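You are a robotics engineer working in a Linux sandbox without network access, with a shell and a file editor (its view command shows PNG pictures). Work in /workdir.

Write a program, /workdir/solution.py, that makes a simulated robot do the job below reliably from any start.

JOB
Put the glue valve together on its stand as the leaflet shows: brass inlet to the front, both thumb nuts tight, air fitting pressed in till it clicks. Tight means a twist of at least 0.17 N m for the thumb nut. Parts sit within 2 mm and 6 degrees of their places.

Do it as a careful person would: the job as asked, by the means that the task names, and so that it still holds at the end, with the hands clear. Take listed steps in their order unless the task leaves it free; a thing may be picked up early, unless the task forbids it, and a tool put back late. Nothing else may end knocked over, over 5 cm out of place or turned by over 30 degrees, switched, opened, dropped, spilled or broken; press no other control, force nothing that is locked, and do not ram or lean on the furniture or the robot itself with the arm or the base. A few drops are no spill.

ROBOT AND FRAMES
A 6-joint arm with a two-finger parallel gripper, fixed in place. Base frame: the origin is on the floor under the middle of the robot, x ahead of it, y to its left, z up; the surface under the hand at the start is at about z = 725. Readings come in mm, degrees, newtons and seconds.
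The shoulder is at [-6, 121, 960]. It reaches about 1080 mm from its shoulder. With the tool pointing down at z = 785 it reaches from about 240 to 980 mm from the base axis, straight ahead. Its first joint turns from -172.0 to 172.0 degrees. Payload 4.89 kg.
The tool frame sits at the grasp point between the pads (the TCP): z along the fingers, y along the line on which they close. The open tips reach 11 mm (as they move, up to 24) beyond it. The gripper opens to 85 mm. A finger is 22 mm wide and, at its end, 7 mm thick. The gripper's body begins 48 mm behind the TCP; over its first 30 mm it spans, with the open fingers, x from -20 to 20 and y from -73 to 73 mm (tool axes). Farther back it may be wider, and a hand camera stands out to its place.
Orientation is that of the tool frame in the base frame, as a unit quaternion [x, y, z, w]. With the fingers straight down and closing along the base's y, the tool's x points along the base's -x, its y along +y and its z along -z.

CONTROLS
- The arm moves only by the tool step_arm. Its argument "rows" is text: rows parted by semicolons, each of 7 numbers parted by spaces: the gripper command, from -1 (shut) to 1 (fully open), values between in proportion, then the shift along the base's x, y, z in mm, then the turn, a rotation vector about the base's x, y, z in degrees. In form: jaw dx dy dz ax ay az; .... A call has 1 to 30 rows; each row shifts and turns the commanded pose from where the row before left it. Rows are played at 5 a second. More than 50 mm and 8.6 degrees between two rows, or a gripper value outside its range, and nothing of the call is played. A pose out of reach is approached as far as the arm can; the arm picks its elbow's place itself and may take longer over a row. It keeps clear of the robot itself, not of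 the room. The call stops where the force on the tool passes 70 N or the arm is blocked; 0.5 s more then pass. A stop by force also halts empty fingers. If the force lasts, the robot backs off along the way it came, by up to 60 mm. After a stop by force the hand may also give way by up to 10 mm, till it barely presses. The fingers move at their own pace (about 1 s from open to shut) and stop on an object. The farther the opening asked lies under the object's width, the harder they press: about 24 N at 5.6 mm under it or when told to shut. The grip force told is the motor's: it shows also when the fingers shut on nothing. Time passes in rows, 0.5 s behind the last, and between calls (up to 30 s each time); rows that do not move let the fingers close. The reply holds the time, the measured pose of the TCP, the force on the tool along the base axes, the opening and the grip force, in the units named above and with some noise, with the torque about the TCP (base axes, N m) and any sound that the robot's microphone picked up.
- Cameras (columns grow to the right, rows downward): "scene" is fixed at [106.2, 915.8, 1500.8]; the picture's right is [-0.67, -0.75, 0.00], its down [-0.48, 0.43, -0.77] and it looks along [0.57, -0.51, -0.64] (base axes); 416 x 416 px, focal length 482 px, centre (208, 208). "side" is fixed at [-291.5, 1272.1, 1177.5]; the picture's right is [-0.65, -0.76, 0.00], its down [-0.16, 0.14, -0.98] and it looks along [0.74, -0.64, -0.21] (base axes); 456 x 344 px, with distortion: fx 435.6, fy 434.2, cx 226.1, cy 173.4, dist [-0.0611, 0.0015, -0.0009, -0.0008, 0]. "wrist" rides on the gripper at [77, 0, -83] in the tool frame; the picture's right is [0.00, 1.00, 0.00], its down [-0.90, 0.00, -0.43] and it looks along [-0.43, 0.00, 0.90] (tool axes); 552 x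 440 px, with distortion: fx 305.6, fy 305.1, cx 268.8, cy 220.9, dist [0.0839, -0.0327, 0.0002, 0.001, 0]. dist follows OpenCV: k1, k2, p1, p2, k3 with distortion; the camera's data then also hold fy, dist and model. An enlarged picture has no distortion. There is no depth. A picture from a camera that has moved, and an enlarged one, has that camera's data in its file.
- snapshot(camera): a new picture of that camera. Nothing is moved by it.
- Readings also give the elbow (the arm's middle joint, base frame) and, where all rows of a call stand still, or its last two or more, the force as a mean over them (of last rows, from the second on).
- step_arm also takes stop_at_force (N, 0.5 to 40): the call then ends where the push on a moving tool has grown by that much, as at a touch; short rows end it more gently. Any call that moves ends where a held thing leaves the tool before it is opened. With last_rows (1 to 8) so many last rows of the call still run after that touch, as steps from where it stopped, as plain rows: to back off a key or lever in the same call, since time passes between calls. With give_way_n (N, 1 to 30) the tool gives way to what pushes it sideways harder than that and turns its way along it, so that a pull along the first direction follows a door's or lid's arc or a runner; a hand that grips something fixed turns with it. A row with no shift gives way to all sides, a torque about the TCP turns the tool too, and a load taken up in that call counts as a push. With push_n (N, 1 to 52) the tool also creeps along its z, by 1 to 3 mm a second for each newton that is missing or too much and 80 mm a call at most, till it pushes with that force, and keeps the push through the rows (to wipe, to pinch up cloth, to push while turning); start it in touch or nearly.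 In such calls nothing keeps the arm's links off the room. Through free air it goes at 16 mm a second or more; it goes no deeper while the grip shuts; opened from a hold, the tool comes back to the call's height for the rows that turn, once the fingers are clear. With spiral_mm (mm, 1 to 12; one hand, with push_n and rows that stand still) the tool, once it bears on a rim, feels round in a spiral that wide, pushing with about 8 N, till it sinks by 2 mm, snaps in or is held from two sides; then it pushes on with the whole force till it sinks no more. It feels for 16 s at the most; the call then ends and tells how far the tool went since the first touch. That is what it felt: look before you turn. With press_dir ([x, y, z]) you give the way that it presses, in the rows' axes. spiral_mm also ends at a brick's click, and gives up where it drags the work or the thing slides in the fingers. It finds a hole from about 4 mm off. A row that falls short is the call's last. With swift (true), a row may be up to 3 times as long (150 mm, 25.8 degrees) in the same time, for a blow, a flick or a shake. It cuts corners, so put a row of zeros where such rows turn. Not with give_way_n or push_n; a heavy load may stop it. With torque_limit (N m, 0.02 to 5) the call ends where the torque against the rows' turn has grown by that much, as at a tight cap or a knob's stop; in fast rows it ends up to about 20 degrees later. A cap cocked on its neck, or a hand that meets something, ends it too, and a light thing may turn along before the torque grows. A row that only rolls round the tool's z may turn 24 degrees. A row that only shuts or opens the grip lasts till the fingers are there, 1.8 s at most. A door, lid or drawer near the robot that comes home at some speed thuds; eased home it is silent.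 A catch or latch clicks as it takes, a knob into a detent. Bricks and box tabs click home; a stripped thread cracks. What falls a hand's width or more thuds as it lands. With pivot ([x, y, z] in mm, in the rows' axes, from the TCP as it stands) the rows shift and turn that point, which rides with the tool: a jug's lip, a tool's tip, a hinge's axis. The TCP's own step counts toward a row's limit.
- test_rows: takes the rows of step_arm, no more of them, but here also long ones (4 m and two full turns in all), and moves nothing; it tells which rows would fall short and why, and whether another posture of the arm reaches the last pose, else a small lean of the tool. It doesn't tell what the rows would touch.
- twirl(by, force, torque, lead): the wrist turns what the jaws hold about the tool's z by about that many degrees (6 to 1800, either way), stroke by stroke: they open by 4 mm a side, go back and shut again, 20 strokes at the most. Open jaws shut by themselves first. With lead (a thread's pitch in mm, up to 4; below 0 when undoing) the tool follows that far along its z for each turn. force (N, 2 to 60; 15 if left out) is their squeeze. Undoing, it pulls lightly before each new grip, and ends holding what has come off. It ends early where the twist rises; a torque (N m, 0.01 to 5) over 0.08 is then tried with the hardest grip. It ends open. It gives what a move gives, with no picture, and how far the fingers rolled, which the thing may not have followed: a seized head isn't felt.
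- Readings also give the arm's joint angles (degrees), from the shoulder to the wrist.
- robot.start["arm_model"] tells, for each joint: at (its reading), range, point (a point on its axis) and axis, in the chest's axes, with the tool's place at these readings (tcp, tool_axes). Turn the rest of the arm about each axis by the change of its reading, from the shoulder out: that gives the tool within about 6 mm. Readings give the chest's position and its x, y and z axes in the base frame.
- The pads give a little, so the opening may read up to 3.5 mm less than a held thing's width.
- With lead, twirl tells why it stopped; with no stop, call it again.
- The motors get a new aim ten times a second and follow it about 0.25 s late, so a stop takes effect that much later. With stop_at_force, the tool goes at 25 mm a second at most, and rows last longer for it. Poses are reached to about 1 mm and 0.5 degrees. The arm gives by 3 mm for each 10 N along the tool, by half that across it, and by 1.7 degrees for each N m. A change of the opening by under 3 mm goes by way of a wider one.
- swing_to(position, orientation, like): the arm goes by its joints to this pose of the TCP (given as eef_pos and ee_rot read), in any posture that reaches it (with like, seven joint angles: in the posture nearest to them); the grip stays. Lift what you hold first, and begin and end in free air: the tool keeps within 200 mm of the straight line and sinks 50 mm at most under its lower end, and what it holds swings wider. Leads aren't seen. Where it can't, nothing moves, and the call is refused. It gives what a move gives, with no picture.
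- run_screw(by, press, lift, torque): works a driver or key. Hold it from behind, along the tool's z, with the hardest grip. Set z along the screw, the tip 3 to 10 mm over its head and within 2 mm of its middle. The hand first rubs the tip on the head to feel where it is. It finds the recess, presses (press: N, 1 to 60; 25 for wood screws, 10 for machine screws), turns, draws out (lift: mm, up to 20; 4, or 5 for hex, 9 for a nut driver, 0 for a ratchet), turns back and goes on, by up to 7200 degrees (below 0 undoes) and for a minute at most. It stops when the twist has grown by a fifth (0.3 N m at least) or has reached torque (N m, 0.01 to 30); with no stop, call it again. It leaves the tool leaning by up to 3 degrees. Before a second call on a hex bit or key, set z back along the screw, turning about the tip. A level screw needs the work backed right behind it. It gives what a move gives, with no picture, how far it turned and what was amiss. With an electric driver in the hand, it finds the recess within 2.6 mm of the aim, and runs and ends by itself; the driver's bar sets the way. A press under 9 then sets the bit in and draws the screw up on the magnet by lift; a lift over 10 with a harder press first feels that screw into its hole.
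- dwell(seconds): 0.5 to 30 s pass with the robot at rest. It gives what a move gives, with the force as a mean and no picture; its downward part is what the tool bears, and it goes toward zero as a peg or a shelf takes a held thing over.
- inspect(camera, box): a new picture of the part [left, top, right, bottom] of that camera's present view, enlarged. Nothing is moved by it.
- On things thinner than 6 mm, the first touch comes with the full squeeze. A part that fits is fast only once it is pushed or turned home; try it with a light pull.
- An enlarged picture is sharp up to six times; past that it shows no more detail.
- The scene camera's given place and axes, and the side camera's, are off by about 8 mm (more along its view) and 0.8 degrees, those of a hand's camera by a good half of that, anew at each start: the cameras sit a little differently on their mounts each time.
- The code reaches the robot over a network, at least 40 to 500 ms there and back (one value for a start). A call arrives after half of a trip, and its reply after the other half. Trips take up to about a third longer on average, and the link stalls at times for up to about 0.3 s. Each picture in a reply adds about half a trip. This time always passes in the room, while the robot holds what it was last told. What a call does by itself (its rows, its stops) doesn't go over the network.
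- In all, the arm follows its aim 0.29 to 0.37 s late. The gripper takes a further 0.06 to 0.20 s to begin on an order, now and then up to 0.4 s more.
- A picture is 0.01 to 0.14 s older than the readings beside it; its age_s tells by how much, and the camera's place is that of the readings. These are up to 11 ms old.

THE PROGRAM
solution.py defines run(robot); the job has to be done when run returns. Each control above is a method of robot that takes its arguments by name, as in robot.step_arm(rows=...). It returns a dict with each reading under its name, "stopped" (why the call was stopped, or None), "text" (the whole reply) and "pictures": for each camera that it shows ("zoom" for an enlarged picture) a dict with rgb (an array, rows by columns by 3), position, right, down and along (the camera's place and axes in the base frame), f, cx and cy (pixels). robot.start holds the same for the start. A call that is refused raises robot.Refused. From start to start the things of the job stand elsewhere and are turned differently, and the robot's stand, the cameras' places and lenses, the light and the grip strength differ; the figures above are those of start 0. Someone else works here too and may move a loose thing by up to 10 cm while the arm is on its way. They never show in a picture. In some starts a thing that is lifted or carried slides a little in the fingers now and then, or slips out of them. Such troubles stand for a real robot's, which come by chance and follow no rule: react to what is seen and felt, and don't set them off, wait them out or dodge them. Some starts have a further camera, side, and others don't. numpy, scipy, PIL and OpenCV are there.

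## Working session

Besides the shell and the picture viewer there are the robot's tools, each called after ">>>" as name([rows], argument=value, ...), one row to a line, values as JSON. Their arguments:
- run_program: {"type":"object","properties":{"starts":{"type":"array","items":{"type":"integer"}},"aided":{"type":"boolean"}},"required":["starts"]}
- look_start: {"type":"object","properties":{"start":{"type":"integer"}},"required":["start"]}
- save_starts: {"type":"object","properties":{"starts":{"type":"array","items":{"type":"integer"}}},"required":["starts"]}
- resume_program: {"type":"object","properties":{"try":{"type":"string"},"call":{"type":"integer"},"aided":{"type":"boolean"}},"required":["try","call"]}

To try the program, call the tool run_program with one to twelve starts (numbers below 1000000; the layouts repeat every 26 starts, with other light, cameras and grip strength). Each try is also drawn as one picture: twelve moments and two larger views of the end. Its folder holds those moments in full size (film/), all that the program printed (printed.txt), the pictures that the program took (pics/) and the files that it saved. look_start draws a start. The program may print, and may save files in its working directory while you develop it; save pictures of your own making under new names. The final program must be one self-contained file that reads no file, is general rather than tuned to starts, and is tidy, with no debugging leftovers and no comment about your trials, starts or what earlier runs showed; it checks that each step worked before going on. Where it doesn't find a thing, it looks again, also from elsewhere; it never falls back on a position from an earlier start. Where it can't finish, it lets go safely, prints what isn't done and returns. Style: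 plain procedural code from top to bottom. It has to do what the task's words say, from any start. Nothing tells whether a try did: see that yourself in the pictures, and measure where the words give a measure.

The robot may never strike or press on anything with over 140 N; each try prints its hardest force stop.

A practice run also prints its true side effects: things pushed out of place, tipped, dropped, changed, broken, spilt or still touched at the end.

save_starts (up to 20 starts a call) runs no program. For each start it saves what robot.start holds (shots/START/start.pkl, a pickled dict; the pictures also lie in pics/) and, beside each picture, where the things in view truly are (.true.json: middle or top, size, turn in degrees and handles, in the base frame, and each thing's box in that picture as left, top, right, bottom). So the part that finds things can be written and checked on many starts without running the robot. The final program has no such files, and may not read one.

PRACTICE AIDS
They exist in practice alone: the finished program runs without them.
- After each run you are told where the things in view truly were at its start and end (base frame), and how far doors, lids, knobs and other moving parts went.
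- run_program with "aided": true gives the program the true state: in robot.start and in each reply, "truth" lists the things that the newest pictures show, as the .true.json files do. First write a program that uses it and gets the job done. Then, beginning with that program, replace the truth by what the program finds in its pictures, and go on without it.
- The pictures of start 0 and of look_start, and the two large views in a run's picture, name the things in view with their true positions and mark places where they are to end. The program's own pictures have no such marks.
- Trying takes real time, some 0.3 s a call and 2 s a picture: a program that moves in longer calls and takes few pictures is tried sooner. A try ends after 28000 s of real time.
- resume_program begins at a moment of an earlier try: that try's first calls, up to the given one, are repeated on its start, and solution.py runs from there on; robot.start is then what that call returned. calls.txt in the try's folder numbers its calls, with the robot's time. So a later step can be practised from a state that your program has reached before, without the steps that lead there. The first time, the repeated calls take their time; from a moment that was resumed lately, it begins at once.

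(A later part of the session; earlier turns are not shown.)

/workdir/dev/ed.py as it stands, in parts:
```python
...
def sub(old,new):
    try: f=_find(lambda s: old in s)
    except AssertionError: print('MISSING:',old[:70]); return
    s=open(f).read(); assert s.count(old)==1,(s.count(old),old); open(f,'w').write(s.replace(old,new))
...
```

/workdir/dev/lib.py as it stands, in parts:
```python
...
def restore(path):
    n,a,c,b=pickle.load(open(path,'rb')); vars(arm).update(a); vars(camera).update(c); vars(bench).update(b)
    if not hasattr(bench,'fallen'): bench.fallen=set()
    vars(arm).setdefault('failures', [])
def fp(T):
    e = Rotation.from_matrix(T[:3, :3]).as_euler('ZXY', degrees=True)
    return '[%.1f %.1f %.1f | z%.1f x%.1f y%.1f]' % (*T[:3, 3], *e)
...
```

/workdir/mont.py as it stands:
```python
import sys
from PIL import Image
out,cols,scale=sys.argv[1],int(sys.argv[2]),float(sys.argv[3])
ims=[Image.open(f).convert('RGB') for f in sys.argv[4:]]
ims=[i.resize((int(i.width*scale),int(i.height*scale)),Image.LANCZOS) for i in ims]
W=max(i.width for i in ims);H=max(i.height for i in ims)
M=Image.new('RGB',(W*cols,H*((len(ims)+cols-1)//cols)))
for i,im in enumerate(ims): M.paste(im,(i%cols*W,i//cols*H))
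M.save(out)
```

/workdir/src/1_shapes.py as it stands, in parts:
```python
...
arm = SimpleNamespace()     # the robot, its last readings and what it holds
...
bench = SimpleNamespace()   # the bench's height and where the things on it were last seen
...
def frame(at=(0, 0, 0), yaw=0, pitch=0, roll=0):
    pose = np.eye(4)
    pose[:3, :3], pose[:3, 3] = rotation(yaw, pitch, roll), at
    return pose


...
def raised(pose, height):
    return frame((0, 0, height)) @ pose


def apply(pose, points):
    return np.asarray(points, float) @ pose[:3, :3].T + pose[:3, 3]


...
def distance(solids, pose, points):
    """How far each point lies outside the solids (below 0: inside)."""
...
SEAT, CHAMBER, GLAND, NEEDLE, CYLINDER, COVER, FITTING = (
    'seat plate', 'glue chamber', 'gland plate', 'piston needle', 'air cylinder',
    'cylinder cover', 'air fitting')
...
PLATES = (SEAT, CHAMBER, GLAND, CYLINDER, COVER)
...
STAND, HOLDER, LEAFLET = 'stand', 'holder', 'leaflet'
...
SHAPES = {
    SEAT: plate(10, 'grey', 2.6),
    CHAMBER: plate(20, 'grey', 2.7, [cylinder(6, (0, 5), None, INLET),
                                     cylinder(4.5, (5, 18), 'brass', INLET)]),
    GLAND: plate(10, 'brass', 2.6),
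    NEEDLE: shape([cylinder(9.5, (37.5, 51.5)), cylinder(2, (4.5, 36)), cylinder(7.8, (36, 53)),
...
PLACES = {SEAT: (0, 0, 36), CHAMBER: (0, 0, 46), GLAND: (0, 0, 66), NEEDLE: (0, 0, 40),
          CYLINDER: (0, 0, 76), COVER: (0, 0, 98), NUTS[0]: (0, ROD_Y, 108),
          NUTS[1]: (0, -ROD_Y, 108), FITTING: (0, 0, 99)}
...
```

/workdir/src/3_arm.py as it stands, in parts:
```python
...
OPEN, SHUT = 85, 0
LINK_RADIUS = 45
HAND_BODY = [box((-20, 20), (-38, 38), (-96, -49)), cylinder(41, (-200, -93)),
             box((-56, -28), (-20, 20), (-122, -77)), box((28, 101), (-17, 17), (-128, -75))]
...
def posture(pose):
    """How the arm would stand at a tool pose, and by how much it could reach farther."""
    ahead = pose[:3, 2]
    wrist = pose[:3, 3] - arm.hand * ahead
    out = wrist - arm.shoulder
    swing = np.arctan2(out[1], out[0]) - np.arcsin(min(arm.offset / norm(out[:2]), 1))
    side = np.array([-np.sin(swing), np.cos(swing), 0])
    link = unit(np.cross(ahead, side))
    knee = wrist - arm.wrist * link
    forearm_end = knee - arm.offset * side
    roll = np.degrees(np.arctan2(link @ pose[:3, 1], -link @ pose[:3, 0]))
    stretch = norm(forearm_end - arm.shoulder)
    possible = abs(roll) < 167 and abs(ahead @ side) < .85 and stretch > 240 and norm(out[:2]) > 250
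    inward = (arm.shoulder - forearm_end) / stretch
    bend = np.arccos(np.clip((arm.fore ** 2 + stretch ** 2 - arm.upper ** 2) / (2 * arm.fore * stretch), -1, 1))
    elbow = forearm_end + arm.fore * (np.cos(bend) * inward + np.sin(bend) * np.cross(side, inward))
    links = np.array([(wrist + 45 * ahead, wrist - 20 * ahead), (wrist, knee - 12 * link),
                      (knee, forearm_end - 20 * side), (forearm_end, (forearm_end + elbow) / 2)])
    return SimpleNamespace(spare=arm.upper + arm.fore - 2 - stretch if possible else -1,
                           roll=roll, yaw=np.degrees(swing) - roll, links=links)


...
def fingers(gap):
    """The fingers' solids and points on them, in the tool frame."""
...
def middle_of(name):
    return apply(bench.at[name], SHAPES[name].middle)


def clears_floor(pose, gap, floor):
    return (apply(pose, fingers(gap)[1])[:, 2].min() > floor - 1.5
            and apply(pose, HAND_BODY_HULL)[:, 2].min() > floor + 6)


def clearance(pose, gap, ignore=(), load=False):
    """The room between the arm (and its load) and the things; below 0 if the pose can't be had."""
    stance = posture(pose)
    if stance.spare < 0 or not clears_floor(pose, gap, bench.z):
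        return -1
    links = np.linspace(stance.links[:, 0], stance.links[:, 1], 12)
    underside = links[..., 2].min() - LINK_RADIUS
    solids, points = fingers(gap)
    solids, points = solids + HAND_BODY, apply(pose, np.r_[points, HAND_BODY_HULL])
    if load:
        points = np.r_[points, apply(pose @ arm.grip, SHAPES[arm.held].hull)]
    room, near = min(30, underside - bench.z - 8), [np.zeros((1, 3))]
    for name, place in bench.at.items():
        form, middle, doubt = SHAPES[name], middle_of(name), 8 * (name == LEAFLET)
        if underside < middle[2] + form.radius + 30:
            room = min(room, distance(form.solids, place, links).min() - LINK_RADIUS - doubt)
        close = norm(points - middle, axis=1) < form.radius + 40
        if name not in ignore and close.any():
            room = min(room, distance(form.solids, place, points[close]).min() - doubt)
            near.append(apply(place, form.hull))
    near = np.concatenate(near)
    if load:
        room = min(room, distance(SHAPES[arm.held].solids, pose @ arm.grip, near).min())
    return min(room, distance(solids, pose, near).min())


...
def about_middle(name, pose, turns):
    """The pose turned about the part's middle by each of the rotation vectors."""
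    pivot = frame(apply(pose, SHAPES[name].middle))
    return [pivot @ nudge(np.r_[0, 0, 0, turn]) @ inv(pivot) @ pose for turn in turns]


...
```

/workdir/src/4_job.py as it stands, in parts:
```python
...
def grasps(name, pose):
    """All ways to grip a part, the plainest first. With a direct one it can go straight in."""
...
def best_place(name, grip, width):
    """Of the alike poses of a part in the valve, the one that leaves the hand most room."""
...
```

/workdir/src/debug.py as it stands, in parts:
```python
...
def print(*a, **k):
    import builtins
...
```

```bash
cd /workdir && cat src/debug.py; cat dev/ed.py dev/lib.py; cat lg.sh; cat dev/layouts.py; nproc; free -g
```

```text
# ======== development hooks
import pickle as _pk, time as _tm, traceback as _tb
from PIL import Image as _Im
_log = open('log.txt', 'w'); _ims = []; _last = []; _n = [0]; _truth = {}
def _p(*a):
    print(*a, file=_log); _log.flush()
def _fp(T):
    e = Rotation.from_matrix(T[:3, :3]).as_euler('ZXY', degrees=True)
    if abs(e[1]) > 90: e = [e[0] + 180, 180 - e[1], e[2] + 180]
    return '[%.1f %.1f %.1f | z%.1f x%.1f y%.1f]' % (*T[:3, 3], *e)
def _fmt(v):
    if isinstance(v, np.ndarray): return _fp(v) if v.shape == (4, 4) else str(v.round(1))
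    if isinstance(v, (tuple, list)): return '(' + ','.join(_fmt(x) for x in v[:9]) + ')'
    if isinstance(v, SimpleNamespace):
        if hasattr(v, 'direct'): return f'grasp{_fp(v.pose)} w{v.width} gap{getattr(v,"gap",0)} direct={v.direct} cost{v.cost:.0f} spare{posture(v.pose).spare:.0f}'
        return '.'
    if isinstance(v, (float, np.floating)): return '%.2f' % v
    return str(v)
def _overlay(pic, form, pose, txt, size=330):
    im = np.clip(pic.rgb * 1.3, 0, 255).astype(np.uint8)
    mid = apply(pose, form.middle); c = project(pic, mid); h = (form.radius + 8) * pic.f / norm(pic.eye - mid); k = size / 2 / h
    M = np.array([[k, 0, size / 2 - k * c[0]], [0, k, size / 2 - k * c[1]]])
    im = cv2.warpAffine(im, M, (size, size), flags=cv2.INTER_AREA)
    for u in project(pic, visible_edges(pic, form, pose)[:, 0]):
        v = M @ [*u, 1]; cv2.circle(im, (int(v[0] * 16), int(v[1] * 16)), 9, (255, 0, 0), -1, cv2.LINE_AA, 4)
    cv2.putText(im, txt, (2, 12), 0, .42, (255, 255, 0))
    _Im.fromarray(im).save('o%03d.jpg' % len(_ims), quality=88); _ims.append(0)
def _small(q): return SimpleNamespace(**{**vars(q), 'rgb': q.rgb.astype(np.float16), 'unexplained': None})
class _Spy:
    def __init__(s, r): s.r = r; s.start = r.start; s.Refused = r.Refused
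    def __getattr__(s, n):
        def f(**k):
            r = getattr(s.r, n)(**k); _n[0] += 1
            for t in r.get('truth') or []: _truth[t['name']] = t
            if 'eef_pos' in r:
                o = {a: b for a, b in k.items() if a != 'rows'}
                rows = np.array([x.split() for x in k['rows'].split(';')], float) if 'rows' in k else np.zeros((1, 7))
                extra = ' | '.join(l[:330] for l in r['text'].split('\n') if l.split(':')[0] not in ('t','eef_pos','ee_rot','contact_force','ft_torque','finger_gap','gripper_force','elbow','chest position','chest axes','joint angles',"joints allow a turn about the tool's z of"))
                _p(f"      #{_n[0]} {n[:5]} {len(rows)}x d{rows[:, 1:4].sum(0).round(1)} {o or ''} -> {r['eef_pos']} F{r['contact_force']} T{r['ft_torque']} gap{r['finger_gap']} g{r['gripper_force']} {'STOP' if r['stopped'] else ''} {extra}".replace("the force on the tool changed by as much as was asked; the commanded pose now lies on the row's line, as far along as the tool got", 'force'))
            return r
        return f
def _wrap(name, enter=False):
    f = globals().get(name)
    if f is None: return
    def g(*a, **k):
        if enter: _p(f'> {name} {_fmt(a)} #{_n[0]} cpu{_tm.process_time():.0f}')
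        if name in ('advance',): _pk.dump((_n[0], {k: v for k, v in vars(arm).items() if k != 'robot'}, vars(camera), {k: v for k, v in vars(bench).items() if k != 'pictures'}), open(f'state{_n[0]}.pkl', 'wb'))
        g0 = getattr(arm, 'grip', None)
        try: r = f(*a, **k)
        except Setback as e:
            if not hasattr(e, 'told'): e.told = 1; _p(f'!! {name}: {e} #{_n[0]}')
            raise
        if name == 'refine':
            if a[0][-1].blinds and _tb.extract_stack()[-2].name not in ('<genexpr>', 'measure_in_hand', 'sightings', 'calibrate', 'find_tumbled'):
                nm = [n for n in SHAPES if SHAPES[n] is a[1]]; nm = nm[0] if nm else '?'
                _p(f'    refine o{len(_ims)} #{_n[0]} {nm} {len(a[0])} {_fmt(r)} moved {norm((r[1]-a[2])[:3,3]):.1f}'); _overlay(a[0][-1], a[1], r[1], f'{len(_ims)} #{_n[0]} {nm} {r[0]:.2f}')
        elif name == 'calibrate': _p('  calib', _fp(camera.mount), _fp(bench.at[STAND]))
        elif name == 'measure_in_hand': _p(f'  in hand o{len(_ims)}', _fp(arm.grip), 'was', _fp(g0), _fmt(sc := agreement(_last[-1], SHAPES[arm.held], arm.pose @ arm.grip))); _overlay(_last[-1], SHAPES[arm.held], arm.pose @ arm.grip, f'{len(_ims)} #{_n[0]} hand {sc:.2f}')
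        elif name == 'close_up':
            _last.append(r); del _last[:-3]
        elif name == 'likely_poses':
            if all(hasattr(q, 'likely') for q in _last[:2]) and len(_last) == 3: _pk.dump((a[1], a[2], [_small(q) for q in _last], dict(vars(camera)), dict(vars(bench)), dict(_truth)), open(f'tumble{_n[0]}.pkl', 'wb')); _last[:] = _last[:0]
        elif name == 'note_sightings':
            _p('  sightings', len(a[0]), a[1][:2], '->', r)
            if len(a[1]) != 2 and a[1] != [HOLDER] and a[1] != [STAND]: _pk.dump((a[1], [_small(q) for q in a[0]], dict(vars(camera)), dict(vars(bench)), dict(_truth)), open(f'sight{_n[0]}.pkl', 'wb'))
        elif name == 'find_everything':
            for n in bench.at: _p('  ', n, _fp(bench.at[n]), middle_of(n).round(1))
            _p('  MISSING', set(SHAPES) - set(bench.at))
        elif not enter and 'direct_only' not in k: _p(f'  {name} {_fmt(a[:1])} = {_fmt(r)}')
        return r
    globals()[name] = g
for _f in ('refine', 'calibrate', 'measure_in_hand', 'best_grasp', 'note_sightings', 'measure', 'find_everything', 'is_in_place', 'last_look', 'close_up', 'likely_poses', 'find_tumbled'): _wrap(_f)
for _f in ('advance', 'withdraw', 'pick_up', 'lay_down', 'put_plate', 'put_needle', 'put_nut', 'put_fitting', 'survey', 'recover', 'tighten', 'press_fitting', 'drag_nearer', 'stand_in_holder'): _wrap(_f, True)
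_run = run
def _restore(robot, path):
    n, a, c, b = _pk.load(open(path, 'rb')); vars(arm).update(a); vars(camera).update(c); vars(bench).update(b); _n[0] = n
    vars(arm).setdefault('failures', []); vars(bench).setdefault('fallen', set())
    arm.robot = robot; take_readings(robot.start)
def run(robot):
    try: globals().get('_trial', _run)(_Spy(robot))
    except Exception: _p(_tb.format_exc()); print(_tb.format_exc()[-100:])
    _p('end cpu', _tm.process_time())
_said = {}
def print(*a, **k):
    import builtins
    _said[str(a)] = _said.get(str(a), 0) + 1 if not k else 0
    if k or _said[str(a)] < 3: builtins.print(*a, **k)
import re,glob
def _find(test):
    hits=[f for f in sorted(glob.glob('/workdir/src/*.py')) if test(open(f).read())]
    assert hits, 'not found'
    return hits[0]
def sub(old,new):
    try: f=_find(lambda s: old in s)
    except AssertionError: print('MISSING:',old[:70]); return
    s=open(f).read(); assert s.count(old)==1,(s.count(old),old); open(f,'w').write(s.replace(old,new))
def fn(name,new):
    f=_find(lambda s: f'\ndef {name}(' in s); s=open(f).read()
    a=s.index(f'\ndef {name}(')+1; m=re.search(r'\n\n\n',s[a:]); b=a+m.start()+1 if m else len(s)
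    new=new.strip('\n')+'\n'
    if new=='\n': new=''; b+=2
    open(f,'w').write(s[:a]+new+s[b:])
import glob,pickle,json,time,sys
from PIL import Image
for f in sorted(glob.glob('/workdir/src/[0-9]*.py')): exec(compile(open(f).read(),f,'exec'))
camera.correction=np.eye(4); bench.z=725.
def overlay(pic,items,crop=None,size=400):
    im=np.clip(pic.rgb*1.3,0,255).astype(np.uint8)
    if crop is None: c=np.array(im.shape[1::-1])/2;h=im.shape[1]/2
    else:
        c=project(pic,crop[0]); h=crop[1]*pic.f/norm(pic.eye-crop[0])
    k=size/2/h
    M=np.array([[k,0,size/2-k*c[0]],[0,k,size/2-k*c[1]]])
    im=cv2.warpAffine(im,M,(size,size),flags=cv2.INTER_CUBIC)
    for j,(name,pose,txt) in enumerate(items):
        for u in project(pic,visible_edges(pic,SHAPES[name],pose)[:,0]):
            v=M@[*u,1]; cv2.circle(im,(int(v[0]*16),int(v[1]*16)),10,(255,0,0),-1,cv2.LINE_AA,4)
        cv2.putText(im,txt,(2,12+14*j),0,.42,(255,255,0))
    return im
def sheet(ims,cols,name='/workdir/pics/a.png'):
    ims=list(ims)
    while len(ims)%cols: ims.append(ims[0]*0)
    Image.fromarray(np.vstack([np.hstack(ims[i:i+cols]) for i in range(0,len(ims),cols)])).save(name)
def loadpic(f):
    if f.endswith('pkl'):
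        d=pickle.load(open(f,'rb')); d=d['pictures']['zoom'] if 'pictures' in d else d
    else:
        d=json.load(open(f[:-4]+'.json')); d['rgb']=np.array(Image.open(f).convert('RGB'))
    return as_picture(d)
def restore(path):
    n,a,c,b=pickle.load(open(path,'rb')); vars(arm).update(a); vars(camera).update(c); vars(bench).update(b)
    if not hasattr(bench,'fallen'): bench.fallen=set()
    vars(arm).setdefault('failures', [])
def fp(T):
    e = Rotation.from_matrix(T[:3, :3]).as_euler('ZXY', degrees=True)
    return '[%.1f %.1f %.1f | z%.1f x%.1f y%.1f]' % (*T[:3, 3], *e)
def big(q):
    q.rgb=q.rgb.astype(np.float32); q.unexplained=np.ones(q.rgb.shape[:2],np.float32); return q
#!/bin/bash
# lg.sh RUN 'from-pattern' [n]
sed -n "/$2/,\$p" /workdir/runs/$1/log.txt | grep -v '^  File\|^    [~a-z( ]*[~^]' | sed 's/mean force/mf/; s/step_ //; s/stop_at_force/saf/; s/, /,/g; s/  */ /g' | cut -c1-${W:-230} | head -${3:-60}
exec(open('/workdir/dev/lib.py').read())
restore(sorted(glob.glob('/workdir/runs/022_start19/state*.pkl'))[0])
def truth(s):
    T={}
    for f in glob.glob(f'/workdir/shots/{s}/pics/000_*.true.json'):
        for t in json.load(open(f))['things']: T[(t['name'],tuple(t['centre']))]=t
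    return list(T.values())
def setup(s):
    st=pickle.load(open(f'/workdir/shots/{s}/start.pkl','rb')); measure_arm(st)
    bench.at={}; bench.z=725; nuts=list(NUTS); arm.failures=[]; arm.held=None; bench.done=[]
    for t in truth(s):
        n=t['name']; c=np.array(t['centre'])
        if n=='thumb nut': bench.at[nuts.pop(0)]=frame((*c[:2],725))
        elif n in PLATES: bench.at[n]=on_floor(n,frame(yaw=t['yaw']+90),np.r_[c[:2],725])
        elif n==FITTING:
            bench.at[n]=frame((*c[:2],756)); bench.at[HOLDER]=frame((c[0]-30,c[1],725)); bench.at[STAND]=frame((c[0]-40,c[1]+140,725))
        elif n==NEEDLE: bench.at[n]=on_floor(n,frame(yaw=t['yaw']+90,pitch=90),np.r_[c[:2],725])
        elif n==LEAFLET: bench.at[n]=frame((*c[:2],725),t['yaw']+90)@frame((-72,0,0))
if __name__=='__main__':
    print(arm.upper,arm.fore,arm.offset,arm.wrist,arm.hand, fp(bench.at[LEAFLET]))
    for s in range(26):
        setup(s); print(s,arm.shoulder.round(), LEAFLET in bench.at, len(bench.at), {n.split()[-1][:5] if 'plate' not in n else n[:4]:int(norm((middle_of(n)-arm.shoulder)[:2])) for n in PLACES if n in bench.at and norm((middle_of(n)-arm.shoulder)[:2])>930})
    print([t for t in truth(19) if t['name']==LEAFLET])
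    for tilt in (35,45,50,55,60,65,70):
      o=[]
      for yaw in range(-60,61,15):
        r=900
        while True:
            P=frame((arm.shoulder[0]+r,arm.shoulder[1],725+1.5+11*np.sin(np.radians(tilt))),yaw,180-tilt)@frame((0,0,-fingertip(25)))
            if posture(P).spare<0: break
            r+=2
        o.append((r,int(posture(P).links[:,2].min()-725)))
      print(tilt,o)
2
               total        used        free      shared  buff/cache   available
Mem:               3           0           3           0           0           3
Swap:              0           0           0
```

```bash
cd /workdir && cp -r src bak/src_b && cat > /tmp/e1.py <<'EOF'
exec(open('/workdir/dev/ed.py').read())
sub("""            r = getattr(s.r, n)(**k); _n[0] += 1
""","""            if _tm.process_time() > 500 or _n[0] > 1100: raise RuntimeError('dev guard')
            r = getattr(s.r, n)(**k); _n[0] += 1
""")
sub("LINK_RADIUS = 45\n","LINK_RADII = np.array([45, 58, 58, 66])\n")
sub("(knee, forearm_end - 20 * side), (forearm_end, (forearm_end + elbow) / 2)])","(knee, forearm_end - 5 * side), (forearm_end + 15 * side, (forearm_end + elbow) / 2 + 15 * side)])")
sub("underside = links[..., 2].min() - LINK_RADIUS","underside = (links[..., 2] - LINK_RADII).min()")
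sub("distance(form.solids, place, links).min() - LINK_RADIUS - doubt","(distance(form.solids, place, links) - LINK_RADII).min() - doubt")
EOF
python3 /tmp/e1.py; ls runs; ls runs/023_start13 | grep -v '^o' | head -80 | tr '\n' ' '; grep -n "best_grasp\|^> \|!!" runs/023_start13/log.txt | sed -n '/air fitting/,$p' | head -40 | cut -c1-200
```

```text
003_start0
004_start0
006_start0
007_start0
007_start10
007_start12
007_start17
007_start19
007_start2
007_start22
007_start3
007_start4
007_start6
007_start7
007_start8
011_start5
013_start5
014_start5
015_start0
015_start1
015_start2
015_start3
015_start4
015_start6
016_start6
017_start6
018_start6
019_start0
019_start1
019_start2
019_start3
020_start2
021_start6
022_start10
022_start17
022_start19
022_start22
023_start13
023_start19
023_start22
023_start4
023_start7
023_start8
024_start3
025_start3
026_start3
calls.txt film film.png log.txt pics printed.txt sight405.pkl sight448.pkl sight79.pkl solution.py state113.pkl state140.pkl state173.pkl state206.pkl state236.pkl state270.pkl state307.pkl state346.pkl state396.pkl state438.pkl state473.pkl state498.pkl state523.pkl state546.pkl state572.pkl state596.pkl state620.pkl state646.pkl state673.pkl state698.pkl state722.pkl state746.pkl state79.pkl tumble414.pkl 475:> advance (air fitting) #396 cpu47
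504:> pick_up (air fitting) #420 cpu62
505:  best_grasp (air fitting) = grasp[860.0 220.2 793.4 | z-91.3 x2.0 y146.8] w13.6 gap29.6 direct=False cost65 spare52
516:> lay_down () #429 cpu65
526:> advance (air fitting) #438 cpu303
549:> pick_up (air fitting) #454 cpu304
550:  best_grasp (air fitting) = grasp[818.7 58.1 751.0 | z-90.1 x0.0 y180.0] w13.6 gap29.6 direct=False cost50 spare165
562:> lay_down () #464 cpu305
572:> advance (air fitting) #473 cpu646
583:> pick_up (air fitting) #480 cpu647
584:  best_grasp (air fitting) = grasp[817.5 49.5 751.0 | z-90.4 x0.0 y-180.0] w13.6 gap29.6 direct=False cost50 spare167
595:> lay_down () #489 cpu648
605:> advance (air fitting) #498 cpu977
616:> pick_up (air fitting) #505 cpu978
617:  best_grasp (air fitting) = grasp[817.8 50.4 751.0 | z-90.5 x0.0 y-180.0] w13.6 gap29.6 direct=False cost50 spare166
628:> lay_down () #514 cpu979
638:> advance (air fitting) #523 cpu1307
649:> pick_up (air fitting) #530 cpu1307
650:  best_grasp (air fitting) = grasp[818.4 48.9 751.0 | z-90.2 x0.0 y180.0] w13.6 gap29.6 direct=False cost50 spare166
659:> lay_down () #537 cpu1309
669:> advance (air fitting) #546 cpu1643
680:> pick_up (air fitting) #553 cpu1644
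681:  best_grasp (air fitting) = grasp[817.2 49.4 751.0 | z-90.0 x0.0 y-180.0] w13.6 gap29.6 direct=False cost50 spare167
693:> lay_down () #563 cpu1645
703:> advance (air fitting) #572 cpu1977
714:> pick_up (air fitting) #579 cpu1977
715:  best_grasp (air fitting) = grasp[818.6 49.4 751.0 | z-90.0 x0.0 y-180.0] w13.6 gap29.6 direct=False cost50 spare166
725:> lay_down () #587 cpu1979
735:> advance (air fitting) #596 cpu2293
746:> pick_up (air fitting) #603 cpu2294
747:  best_grasp (air fitting) = grasp[816.5 50.4 751.0 | z-90.0 x0.0 y180.0] w13.6 gap29.6 direct=False cost50 spare168
757:> lay_down () #611 cpu2296
767:> advance (air fitting) #620 cpu2635
778:> pick_up (air fitting) #627 cpu2636
779:  best_grasp (air fitting) = grasp[818.3 49.4 751.0 | z-90.4 x0.0 y180.0] w13.6 gap29.6 direct=False cost50 spare166
791:> lay_down () #637 cpu2637
801:> advance (air fitting) #646 cpu2981
812:> pick_up (air fitting) #653 cpu2982
813:  best_grasp (air fitting) = grasp[817.0 49.0 751.0 | z-90.1 x0.0 y180.0] w13.6 gap29.6 direct=False cost50 spare167
826:> lay_down () #664 cpu2984
```

```bash
cd /workdir && cat trials/probe*.py | head -80; grep -h "leant" runs/*/log.txt runs/*/printed.txt | sed 's/.*STOP//' | cut -c1-160 | sort | uniq -c | sort -rn | head
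```

```text
def _trial(robot):
    import glob
    f = min(glob.glob('/workdir/runs/019_start3/state*.pkl'), key=lambda f: int(f.split('state')[1][:-4]))
    _restore(robot, f)
    rod = apply(bench.at[STAND], (0, 0, 116))
    def pose_for(o, s, h):
        P = frame((820, 700, 850), 36, 180 - 50)
        for _ in range(8):
            k = posture(P).links; fe = k[3, 0]; side = unit(k[2, 0] - k[2, 1]); out = np.cross(side, (0, 0, 1))
            P = frame(P[:3, 3] + rod - o * out - s * side + (0, 0, h) - fe, heading(out), 180 - 50)
        return P
    move(raised(arm.pose, 100))
    glide(pose_for(0, 0, 220)); 
    for o in (-50, -25, 0, 30):
        res = []
        for s in (-85, -70, -50, -22, 22, 50, 75):
            st = bench.at.pop(STAND); ok = min(clearance(pose_for(o, s, h), 85) for h in (100, 35)) > 12; bench.at[STAND] = st
            if not ok: res.append('x'); continue
            travel(pose_for(o, s, 100)); hit = None
            for h in range(79, 25, -3):
                move(pose_for(o, s, h), 4)
                if 'leant' in arm.reply['text'] and 'so far' not in arm.reply['text'] or arm.pose[2,3]-pose_for(o,s,h)[2,3]>1.8 or arm.reply['stopped']:
                    hit = round(posture(arm.pose).links[3, 0, 2] - rod[2]); break
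            glide(pose_for(o, s, 100)); play([row()]); res.append(hit)
        print(o, res)
      1       #385 step_ 2x d[-0.2 -0.8 34. ]  -> [788.7, 654.8, 856.3] F[-0.1, -0.1, -0.7] T[-0.01, 0.02, 0.04] gap85.4 g0.0  the forearm leant on something, up to 21 
      1       #384 step_ 1x d[ 0.3  0.4 -3.3]  -> [789.1, 656.5, 828.2] F[-0.4, -0.5, 0.3] T[0.0, 0.02, -0.01] gap85.4 g0.1  the forearm leant on something, up to 20 N 
      1       #375 step_ 3x d[ 1.2 -0.9 48.3]  -> [750.9, 695.7, 859.7] F[-1.3, -0.7, 0.3] T[-0.02, 0.0, 0.02] gap85.4 g0.0  the forearm leant on something, up to 13 N 
      1       #374 step_ 1x d[ 0.6 -0.2 -3.1]  -> [748.1, 697.9, 813.9] F[0.4, -0.6, 0.2] T[0.0, 0.01, 0.01] gap85.4 g0.0  the forearm leant on something, up to 12 N | 
      1       #361 step_ 3x d[ 1.2  0.4 67.2]  -> [723.7, 720.6, 859.8] F[-0.4, 0.0, 0.2] T[-0.01, -0.01, -0.03] gap85.4 g0.1  the forearm leant on something, up to 32 
      1       #360 step_ 1x d[ 0.2 -0.2 -3.8]  -> [720.6, 720.9, 795.0] F[0.1, 0.2, 1.1] T[-0.01, -0.02, 0.03] gap85.4 g0.1  the forearm leant on something, up to 29 N
      1       #346 step_ 5x d[ 0.2  0.4 39.2]  -> [844.1, 644.8, 784.6] F[0.7, 0.2, 0.2] T[-0.01, -0.01, 0.01] gap81.4 g0.0  the forearm leant on something, up to 20 N 
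      1       #345 step_ 12x d[  0.3   0.3 -44.9] {'stop_at_force': 5} -> [845.0, 644.8, 750.4] F[-0.7, -0.9, 0.0] T[0.01, 0.01, 0.03] gap81.4 g0.0  the forearm leant o
      1       #328 step_ 5x d[-0.4 -0.6 39.8]  -> [844.3, 643.8, 785.1] F[0.3, -0.1, 0.0] T[0.0, 0.0, 0.02] gap81.1 g0.1  the forearm leant on something, up to 21 N | h
      1       #327 step_ 12x d[  0.2  -0.1 -45.6] {'stop_at_force': 5} -> [845.5, 645.7, 749.8] F[0.3, -0.3, -0.2] T[0.01, 0.03, 0.01] gap81.1 g0.0  the forearm leant o
```

```bash
cd /workdir && cat > /tmp/t1.py <<'EOF'
exec(open('/workdir/dev/lib.py').read())
restore('/workdir/runs/023_start13/state473.pkl'); arm.fingers={}
pose=bench.at[FITTING]; print(fp(pose), pose[:3,2], middle_of(FITTING))
for yaw in (0,90,180,270):
  p=about_middle(FITTING,pose,[(0,0,yaw)])[0]; print('axis',p[:3,2].round(2))
  for g in grasps(FITTING,p):
    if g.direct and g.cost<22:
        grip=inv(g.square)@p; gap=g.width+16
        print(fp(g.pose), 'cost%.1f'%g.cost, 'spare%.0f'%posture(g.pose).spare, 'self%.1f'%distance(fingers(gap)[0],g.pose,apply(p,SHAPES[FITTING].hull)).min(), 'clr', round(clearance(g.pose,gap,[FITTING]),1), round(clearance(g.pose,g.width,[FITTING]),1), clears_floor(g.pose,gap,bench.z), 'place', best_place(FITTING,grip,g.width) is not None, fp(grip))
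g=[g for g in grasps(FITTING,pose) if g.direct][0]; grip=inv(g.square)@pose
for spin in range(0,360,30):
    place=bench.at[STAND]@frame(PLACES[FITTING],spin); tool=place@inv(grip); entry=raised(tool,21); s=posture(entry)
    print(spin, fp(tool), round(s.spare), round(s.roll), clearance(entry,g.width+6,[FITTING]), clearance(tool,g.width+6,[FITTING,*PLATES]))
EOF
python3 /tmp/t1.py
```

```text
[818.0 72.4 732.8 | z-90.0 x0.0 y90.0] [-2.22044605e-16 -1.00000000e+00  2.22044605e-16] [817.95872434  54.38600598 732.81763705]
axis [-0. -1.  0.]
[818.0 39.1 751.6 | z-90.0 x0.0 y-135.0] cost11.2 spare152 self7.5 clr 30 30 True place False [10.2 0.0 36.9 | z-0.0 x-0.0 y-135.0]
[818.0 44.6 751.6 | z-90.0 x0.0 y-135.0] cost14.0 spare153 self7.7 clr 30 30 True place False [6.4 0.0 33.0 | z-0.0 x-0.0 y-135.0]
[818.0 33.6 751.6 | z-90.0 x0.0 y-135.0] cost14.0 spare151 self7.2 clr 30 30 True place False [14.1 0.0 40.7 | z-0.0 x-0.0 y-135.0]
[818.0 31.1 751.6 | z-90.0 x0.0 y-135.0] cost15.3 spare150 self7.2 clr 30 30 True place False [15.9 0.0 42.5 | z-0.0 x-0.0 y-135.0]
[818.0 39.1 754.1 | z-90.0 x0.0 y-135.0] cost18.8 spare152 self8.0 clr 30 30 True place False [8.5 0.0 38.6 | z-0.0 x-0.0 y-135.0]
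[822.8 39.1 751.0 | z-90.0 x-15.0 y-135.0] cost18.8 spare94 self7.4 clr -1 30 False place False [10.2 0.0 36.9 | z-10.7 x-10.5 y-136.0]
[813.1 39.1 751.0 | z-90.0 x15.0 y-135.0] cost18.8 spare205 self7.4 clr -1 30 False place False [10.2 -0.0 36.9 | z10.7 x10.5 y-136.0]
[818.0 44.6 754.1 | z-90.0 x0.0 y-135.0] cost21.5 spare153 self7.7 clr 30 30 True place False [4.6 0.0 34.7 | z-0.0 x-0.0 y-135.0]
[818.0 33.6 754.1 | z-90.0 x0.0 y-135.0] cost21.5 spare151 self7.2 clr 30 30 True place False [12.4 0.0 42.5 | z-0.0 x-0.0 y-135.0]
[822.8 44.6 751.0 | z-90.0 x-15.0 y-135.0] cost21.5 spare95 self7.8 clr -1 30 False place False [6.4 0.0 33.0 | z-10.7 x-10.5 y-136.0]
[822.8 33.6 751.0 | z-90.0 x-15.0 y-135.0] cost21.5 spare93 self7.3 clr -1 30 False place False [14.1 0.0 40.7 | z-10.7 x-10.5 y-136.0]
[813.1 44.6 751.0 | z-90.0 x15.0 y-135.0] cost21.5 spare206 self7.8 clr -1 30 False place False [6.4 -0.0 33.0 | z10.7 x10.5 y-136.0]
[813.1 33.6 751.0 | z-90.0 x15.0 y-135.0] cost21.5 spare204 self7.3 clr -1 30 False place False [14.1 -0.0 40.7 | z10.7 x10.5 y-136.0]
axis [ 1. -0.  0.]
[833.3 54.4 751.6 | z-0.0 x0.0 y-135.0] cost11.2 spare-51 self7.5 clr -1 -1 True place False [10.2 0.0 36.9 | z-0.0 x-0.0 y-135.0]
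[827.8 54.4 751.6 | z-0.0 x0.0 y-135.0] cost14.0 spare-46 self7.7 clr -1 -1 True place False [6.4 -0.0 33.0 | z-0.0 x-0.0 y-135.0]
[838.8 54.4 751.6 | z-0.0 x0.0 y-135.0] cost14.0 spare-57 self7.2 clr -1 -1 True place False [14.1 0.0 40.7 | z-0.0 x-0.0 y-135.0]
[841.3 54.4 751.6 | z-0.0 x0.0 y-135.0] cost15.3 spare-59 self7.2 clr -1 -1 True place False [15.9 -0.0 42.5 | z-0.0 x-0.0 y-135.0]
[833.3 54.4 754.1 | z-0.0 x0.0 y-135.0] cost18.8 spare-52 self8.0 clr -1 -1 True place False [8.5 0.0 38.6 | z-0.0 x-0.0 y-135.0]
[833.3 59.3 751.0 | z-0.0 x-15.0 y-135.0] cost18.8 spare-56 self7.4 clr -1 -1 False place False [10.2 0.0 36.9 | z-10.7 x-10.5 y-136.0]
[833.3 49.5 751.0 | z-0.0 x15.0 y-135.0] cost18.8 spare-52 self7.4 clr -1 -1 False place False [10.2 -0.0 36.9 | z10.7 x10.5 y-136.0]
[827.8 54.4 754.1 | z-0.0 x0.0 y-135.0] cost21.5 spare-46 self7.7 clr -1 -1 True place False [4.6 -0.0 34.7 | z-0.0 x-0.0 y-135.0]
[838.8 54.4 754.1 | z-0.0 x0.0 y-135.0] cost21.5 spare-57 self7.2 clr -1 -1 True place False [12.4 0.0 42.5 | z-0.0 x-0.0 y-135.0]
[827.8 59.3 751.0 | z-0.0 x-15.0 y-135.0] cost21.5 spare-51 self7.8 clr -1 -1 False place False [6.4 0.0 33.0 | z-10.7 x-10.5 y-136.0]
[838.8 59.3 751.0 | z-0.0 x-15.0 y-135.0] cost21.5 spare-62 self7.3 clr -1 -1 False place False [14.1 0.0 40.7 | z-10.7 x-10.5 y-136.0]
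[827.8 49.5 751.0 | z-0.0 x15.0 y-135.0] cost21.5 spare-46 self7.8 clr -1 -1 False place False [6.4 -0.0 33.0 | z10.7 x10.5 y-136.0]
[838.8 49.5 751.0 | z-0.0 x15.0 y-135.0] cost21.5 spare-58 self7.3 clr -1 -1 False place False [14.1 -0.0 40.7 | z10.7 x10.5 y-136.0]
axis [0. 1. 0.]
[818.0 69.7 751.6 | z90.0 x-0.0 y-135.0] cost11.2 spare130 self7.5 clr 9.2 9.2 True place False [10.2 0.0 36.9 | z-0.0 x-0.0 y-135.0]
[818.0 64.2 751.6 | z90.0 x-0.0 y-135.0] cost14.0 spare131 self7.7 clr 13.1 13.1 True place False [6.4 0.0 33.0 | z-0.0 x-0.0 y-135.0]
[818.0 75.2 751.6 | z90.0 x-0.0 y-135.0] cost14.0 spare128 self7.2 clr 5.3 5.3 True place False [14.1 0.0 40.7 | z-0.0 x-0.0 y-135.0]
[818.0 77.7 751.6 | z90.0 x-0.0 y-135.0] cost15.3 spare127 self7.2 clr 3.5 3.5 True place False [15.9 0.0 42.5 | z-0.0 x-0.0 y-135.0]
[818.0 69.7 754.1 | z90.0 x-0.0 y-135.0] cost18.8 spare130 self8.0 clr 10.9 10.9 True place False [8.5 0.0 38.6 | z-0.0 x-0.0 y-135.0]
[813.1 69.7 751.0 | z90.0 x-15.0 y-135.0] cost18.8 spare175 self7.4 clr -1 4.6 False place False [10.2 0.0 36.9 | z-10.7 x-10.5 y-136.0]
[822.8 69.7 751.0 | z90.0 x15.0 y-135.0] cost18.8 spare76 self7.4 clr -1 4.5 False place False [10.2 -0.0 36.9 | z10.7 x10.5 y-136.0]
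[818.0 64.2 754.1 | z90.0 x-0.0 y-135.0] cost21.5 spare131 self7.7 clr 14.8 14.8 True place False [4.6 0.0 34.7 | z-0.0 x-0.0 y-135.0]
[818.0 75.2 754.1 | z90.0 x-0.0 y-135.0] cost21.5 spare128 self7.2 clr 7.0 7.0 True place False [12.4 0.0 42.5 | z-0.0 x-0.0 y-135.0]
[813.1 64.2 751.0 | z90.0 x-15.0 y-135.0] cost21.5 spare177 self7.8 clr -1 8.4 False place False [6.4 0.0 33.0 | z-10.7 x-10.5 y-136.0]
[813.1 75.2 751.0 | z90.0 x-15.0 y-135.0] cost21.5 spare174 self7.3 clr -1 1.2 False place False [14.1 0.0 40.7 | z-10.7 x-10.5 y-136.0]
[822.8 64.2 751.0 | z90.0 x15.0 y-135.0] cost21.5 spare78 self7.8 clr -1 8.4 False place False [6.4 -0.0 33.0 | z10.7 x10.5 y-136.0]
[822.8 75.2 751.0 | z90.0 x15.0 y-135.0] cost21.5 spare74 self7.3 clr -1 0.8 False place False [14.1 0.0 40.7 | z10.7 x10.5 y-136.0]
axis [-1.  0.  0.]
[802.6 54.4 751.6 | z180.0 x0.0 y-135.0] cost11.2 spare-1 self7.5 clr -1 -1 True place False [10.2 0.0 36.9 | z-0.0 x-0.0 y-135.0]
[808.1 54.4 751.6 | z180.0 x0.0 y-135.0] cost14.0 spare-1 self7.7 clr -1 -1 True place False [6.4 0.0 33.0 | z-0.0 x-0.0 y-135.0]
[797.1 54.4 751.6 | z180.0 x0.0 y-135.0] cost14.0 spare-1 self7.2 clr -1 -1 True place False [14.1 0.0 40.7 | z-0.0 x-0.0 y-135.0]
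[794.6 54.4 751.6 | z180.0 x0.0 y-135.0] cost15.3 spare-1 self7.2 clr -1 -1 True place False [15.9 0.0 42.5 | z-0.0 x-0.0 y-135.0]
[802.6 54.4 754.1 | z180.0 x0.0 y-135.0] cost18.8 spare-1 self8.0 clr -1 -1 True place False [8.5 0.0 38.6 | z-0.0 x-0.0 y-135.0]
[802.6 49.5 751.0 | z180.0 x-15.0 y-135.0] cost18.8 spare-1 self7.4 clr -1 -1 False place False [10.2 -0.0 36.9 | z-10.7 x-10.5 y-136.0]
[802.6 59.3 751.0 | z180.0 x15.0 y-135.0] cost18.8 spare-1 self7.4 clr -1 -1 False place False [10.2 0.0 36.9 | z10.7 x10.5 y-136.0]
[808.1 54.4 754.1 | z180.0 x0.0 y-135.0] cost21.5 spare-1 self7.7 clr -1 -1 True place False [4.6 0.0 34.7 | z-0.0 x-0.0 y-135.0]
[797.1 54.4 754.1 | z180.0 x0.0 y-135.0] cost21.5 spare-1 self7.2 clr -1 -1 True place False [12.4 0.0 42.5 | z-0.0 x-0.0 y-135.0]
[808.1 49.5 751.0 | z180.0 x-15.0 y-135.0] cost21.5 spare-1 self7.8 clr -1 -1 False place False [6.4 -0.0 33.0 | z-10.7 x-10.5 y-136.0]
[797.1 49.5 751.0 | z180.0 x-15.0 y-135.0] cost21.5 spare-1 self7.3 clr -1 -1 False place False [14.1 0.0 40.7 | z-10.7 x-10.5 y-136.0]
[808.1 59.3 751.0 | z180.0 x15.0 y-135.0] cost21.5 spare-1 self7.8 clr -1 -1 False place False [6.4 -0.0 33.0 | z10.7 x10.5 y-136.0]
[797.1 59.3 751.0 | z180.0 x15.0 y-135.0] cost21.5 spare-1 self7.3 clr -1 -1 False place False [14.1 0.0 40.7 | z10.7 x10.5 y-136.0]
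0 [801.1 340.0 857.3 | z-0.1 x0.0 y135.0] 237 14 4.432871543539594 -6.128646367489882
30 [803.6 330.6 857.3 | z29.9 x0.0 y135.0] 258 -14 4.332539708109607 -4.5912938612622565
60 [810.5 323.7 857.3 | z59.9 x0.0 y135.0] 227 -47 4.379500801328879 -5.796103492931252
90 [819.9 321.1 857.3 | z89.9 x0.0 y135.0] 147 -88 8.051879230217466 -1.8889263929866047
120 [829.3 323.6 857.3 | z119.9 x0.0 y135.0] 33 -126 4.38685587494592 -5.733485936722104
150 [836.2 330.5 857.3 | z149.9 x0.0 y135.0] -67 -152 -1 -1
180 [838.7 339.9 857.3 | z179.9 x-0.0 y135.0] -1 -171 -1 -1
210 [836.2 349.3 857.3 | z-150.1 x-0.0 y135.0] -1 171 -1 -1
240 [829.3 356.2 857.3 | z-120.1 x-0.0 y135.0] -103 152 -1 -1
270 [819.9 358.8 857.3 | z-90.1 x-0.0 y135.0] -21 125 -1 -1
300 [810.5 356.3 857.3 | z-60.1 x-0.0 y135.0] 86 87 4.378473458896763 -5.796162208500618
330 [803.6 349.4 857.3 | z-30.1 x-0.0 y135.0] 175 46 4.332539708109607 -4.591165222702807
```

```bash
cd /workdir && grep -n "best_grasp\|^> \|!!\|in hand" runs/023_start22/log.txt | sed -n '/piston needle/,/air cylinder/p' | head -40 | cut -c1-200; W=200 ./lg.sh 023_start22 'pick_up (piston' 45
```

```text
258:> advance (piston needle) #219 cpu44
268:> pick_up (piston needle) #225 cpu45
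269:  best_grasp (piston needle) = grasp[774.9 204.1 759.2 | z77.1 x-30.0 y145.0] w4.0 gap11.0 direct=False cost100 spare311
283:> lay_down () #237 cpu57
287:  in hand o39 [8.0 0.2 23.6 | z2.4 x-30.1 y-84.9] was [14.7 -0.7 14.9 | z18.2 x-24.4 y-51.4] 0.59
291:!! lay_down: something lies where the piston needle was to be laid #244
292:> advance (piston needle) #244 cpu57
294:> lay_down () #245 cpu57
298:  in hand o40 [8.1 0.2 24.4 | z1.6 x-30.1 y-86.6] was [8.0 0.2 23.6 | z2.4 x-30.1 y-84.9] 0.61
302:!! lay_down: something lies where the piston needle was to be laid #252
303:> advance (piston needle) #252 cpu58
305:> lay_down () #253 cpu58
309:  in hand o41 [8.0 0.2 24.5 | z1.2 x-30.1 y-87.7] was [8.1 0.2 24.4 | z1.6 x-30.1 y-86.6] 0.71
313:!! lay_down: something lies where the piston needle was to be laid #260
314:> advance (piston needle) #260 cpu58
316:> lay_down () #261 cpu58
320:  in hand o42 [8.3 0.3 24.0 | z0.9 x-30.2 y-88.5] was [8.0 0.2 24.5 | z1.2 x-30.1 y-87.7] 0.74
324:!! lay_down: something lies where the piston needle was to be laid #268
325:> advance (piston needle) #268 cpu58
327:> lay_down () #269 cpu58
331:  in hand o43 [6.4 0.5 18.5 | z7.9 x-29.2 y-74.9] was [8.3 0.3 24.0 | z0.9 x-30.2 y-88.5] 0.76
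335:!! lay_down: something lies where the piston needle was to be laid #276
336:> advance (piston needle) #276 cpu58
338:> lay_down () #277 cpu58
342:  in hand o44 [6.7 0.5 19.6 | z7.4 x-29.3 y-76.3] was [6.4 0.5 18.5 | z7.9 x-29.2 y-74.9] 0.70
346:!! lay_down: something lies where the piston needle was to be laid #284
347:> advance (piston needle) #284 cpu59
349:> lay_down () #285 cpu59
353:  in hand o45 [7.1 0.4 20.6 | z6.8 x-29.5 y-77.8] was [6.7 0.5 19.6 | z7.4 x-29.3 y-76.3] 0.78
357:!! lay_down: something lies where the piston needle was to be laid #292
358:> advance (piston needle) #292 cpu59
360:> lay_down () #293 cpu59
364:  in hand o46 [6.0 0.5 19.1 | z9.2 x-28.9 y-73.2] was [7.1 0.4 20.6 | z6.8 x-29.5 y-77.8] 0.79
368:!! lay_down: something lies where the piston needle was to be laid #300
369:> advance (piston needle) #300 cpu60
371:> lay_down () #301 cpu60
375:  in hand o47 [6.1 0.5 20.3 | z8.6 x-29.0 y-74.6] was [6.0 0.5 19.1 | z9.2 x-28.9 y-73.2] 0.69
379:!! lay_down: something lies where the piston needle was to be laid #308
380:> advance (piston needle) #308 cpu60
382:> lay_down () #309 cpu60
> pick_up (piston needle) #225 cpu45
 best_grasp (piston needle) = grasp[774.9 204.1 759.2 | z77.1 x-30.0 y145.0] w4.0 gap11.0 direct=False cost100 spare311
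 #226 2x d[0. 0. 0.] -> [796.1,221.9,867.2] F[-0.4,-0.3,0.8] T[0.02,0.02,-0.02] gap11.1 g0.0 mf: [0.02,-0.01,-0.02]
 #227 11x d[-43.1 -12.8 -12.2] -> [751.8,208.7,854.9] F[0.6,0.3,0.1] T[0.04,0.0,0.03] gap11.1 g0.1 
 #228 3x d[ 1.2 0.4 -56.8] -> [752.6,211.0,797.9] F[0.3,-0.2,0.0] T[0.0,-0.01,-0.02] gap11.1 g0.0 
 #229 1x d[0. 0. 0.] -> [752.6,211.0,798.1] F[0.6,-0.7,0.7] T[-0.02,-0.03,0.01] gap11.1 g0.0 mf: [0.24,-0.01,-0.24]
 refine o38 #230 piston needle 1 (0.85,[784.0 197.3 741.1 | z77.2 x0.0 y90.0]) moved 0.1
 last_look (piston needle) = [-0.2 -0.1 -0.0 | z-0.0 x0.0 y0.0]
 #231 2x d[ 0.2 -1.9 0. ] -> [754.4,208.8,797.9] F[0.5,-0.2,-0.5] T[-0.02,-0.01,-0.02] gap11.1 g0.1 
 #232 2x d[-1.6 0.3 0.2] -> [751.9,208.8,798.0] F[0.9,-0.1,0.4] T[-0.01,-0.01,-0.06] gap11.1 g0.0 
 #233 2x d[0.9 0.3 0.1] -> [753.3,209.7,799.1] F[-0.5,0.6,-0.1] T[-0.01,0.02,0.04] gap11.1 g0.1 
 #234 2x d[-0.5 -0.6 -1. ] -> [752.6,208.4,797.1] F[0.0,-0.8,0.3] T[0.02,0.0,0.01] gap11.1 g0.1 
 #235 12x d[ 22.2 -4.4 -37.9] {'saf': 5} -> [774.0,203.3,759.2] F[-0.7,0.2,1.8] T[0.0,-0.03,0.03] gap11.1 g0.1 
 #236 2x d[0. 0. 0.] -> [774.1,203.3,758.6] F[-0.4,-0.2,-0.1] T[0.0,0.0,-0.01] gap4.0 g31.8 mf: [-0.09,0.19,0.64]
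 #237 7x d[-21.3 5.8 39.5] -> [753.6,209.2,798.3] F[-0.6,0.0,-0.2] T[-0.02,0.03,-0.02] gap4.0 g31.5 
> lay_down () #237 cpu57
 #238 6x d[-26.5 20. -5.3] -> [726.9,229.6,793.5] F[-0.9,0.3,-0.1] T[-0.04,0.02,0.02] gap4.0 g31.8 
 #239 7x d[-41.2 102.4 -0.5] -> [684.6,332.7,791.9] F[-0.4,0.0,-0.8] T[-0.02,0.03,0.0] gap4.0 g31.4 
 #240 1x d[0. 0. 0.] -> [684.7,332.6,791.9] F[-0.4,0.4,-1.4] T[-0.02,-0.01,0.03] gap4.0 g31.8 mf: [-0.07,0.19,-0.27]
 in hand o39 [8.0 0.2 23.6 | z2.4 x-30.1 y-84.9] was [14.7 -0.7 14.9 | z18.2 x-24.4 y-51.4] 0.59
 #242 6x d[ 1.9 1.9 -7.4] -> [687.7,334.0,784.5] F[0.2,0.9,-0.1] T[0.0,-0.03,-0.01] gap4.0 g31.6 
 #243 16x d[ -1.1 0.5 -30. ] {'saf': 3} -> [686.7,333.0,774.6] F[-0.4,0.1,-1.0] T[-0.01,-0.01,0.0] gap4.0 g31.9 STOP stopped in row 9: force
 #244 1x d[0. 0. 0.] -> [686.6,333.0,774.4] F[0.2,-0.6,-0.4] T[-0.02,0.04,0.04] gap4.0 g31.4 mf: [-0.17,0.45,-0.42]
!! lay_down: something lies where the piston needle was to be laid #244
> advance (piston needle) #244 cpu57
 #245 3x d[ 0. 0. 22.2] -> [687.0,333.8,796.7] F[0.3,0.3,-0.1] T[-0.04,0.0,0.0] gap4.0 g31.9 
> lay_down () #245 cpu57
 #246 4x d[-27.9 42.2 -0.2] -> [659.1,375.4,796.2] F[-0.3,0.0,-0.2] T[-0.01,-0.02,0.03] gap4.0 g31.6 
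 #247 4x d[-28. 42.9 0.3] -> [630.1,419.9,797.0] F[-0.1,0.7,-0.7] T[-0.02,0.01,-0.03] gap4.0 g31.8 
 #248 1x d[0. 0. 0.] -> [630.1,419.9,796.9] F[-0.6,0.1,0.1] T[0.0,0.02,-0.03] gap4.0 g31.5 mf: [0.27,-0.11,-0.27]
 in hand o40 [8.1 0.2 24.4 | z1.6 x-30.1 y-86.6] was [8.0 0.2 23.6 | z2.4 x-30.1 y-84.9] 0.61
 #250 3x d[ 1. -1. -11.8] -> [631.5,418.6,784.9] F[0.1,-0.3,-0.9] T[-0.01,-0.01,-0.03] gap4.0 g31.9 
 #251 15x d[ -0.4 0.3 -29.8] {'saf': 3} -> [631.9,418.4,774.0] F[0.6,-0.7,-1.3] T[-0.02,0.03,0.0] gap4.0 g32.0 STOP stopped in row 8: force
 #252 1x d[0. 0. 0.] -> [631.9,418.4,774.5] F[-0.5,-0.3,-0.5] T[0.0,0.0,0.01] gap4.0 g32.1 mf: [-0.18,-0.09,-0.23]
!! lay_down: something lies where the piston needle was to be laid #252
> advance (piston needle) #252 cpu58
 #253 3x d[ 0. 0. 22.6] -> [631.7,418.2,796.0] F[0.9,0.1,-1.2] T[-0.02,0.03,-0.02] gap4.0 g31.7 
> lay_down () #253 cpu58
 #254 4x d[-47.6 23.7 1.1] -> [582.8,442.1,797.7] F[0.3,0.0,-0.6] T[0.01,0.02,0.0] gap4.0 g31.4 
 #255 4x d[-46.3 23.5 -0.6] -> [537.3,464.9,797.5] F[0.1,-0.4,-0.8] T[-0.04,0.0,-0.01] gap4.0 g32.2 
 #256 1x d[0. 0. 0.] -> [537.4,464.8,797.4] F[0.2,0.1,-1.3] T[-0.03,0.0,0.02] gap4.0 g31.7 mf: [0.26,0.3,-0.51]
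 in hand o41 [8.0 0.2 24.5 | z1.2 x-30.1 y-87.7] was [8.1 0.2 24.4 | z1.6 x-30.1 y-86.6] 0.71
 #258 3x d[ -0.9 1.1 -12.2] -> [535.6,465.8,784.7] F[0.2,0.3,-0.3] T[0.01,0.0,0.0] gap4.0 g31.4 
 #259 15x d[ 0.9 0.1 -29.5] {'saf': 3} -> [537.5,466.1,774.1] F[-0.2,0.2,-0.5] T[-0.01,-0.03,-0.01] gap4.0 g32.0 STOP stopped in row 8: force
 #260 1x d[0. 0. 0.] -> [537.3,466.2,774.1] F[-0.5,-0.7,0.5] T[0.0,-0.01,0.0] gap4.0 g31.6 mf: [0.1,-0.18,0.07]
```

```bash
cd /workdir && python3 mont.py pics/a.png 4 1 runs/023_start22/o03[7-9].jpg runs/023_start22/o04[0367].jpg runs/023_start22/o048.jpg; grep -n "LINK_RAD" src/*.py; grep -n "dev guard" src/debug.py
```

```text
src/3_arm.py:6:LINK_RADII = np.array([45, 58, 58, 66])
src/3_arm.py:79:    underside = (links[..., 2] - LINK_RADII).min()
src/3_arm.py:88:            room = min(room, (distance(form.solids, place, links) - LINK_RADII).min() - doubt)
35:            if _tm.process_time() > 500 or _n[0] > 1100: raise RuntimeError('dev guard')
```

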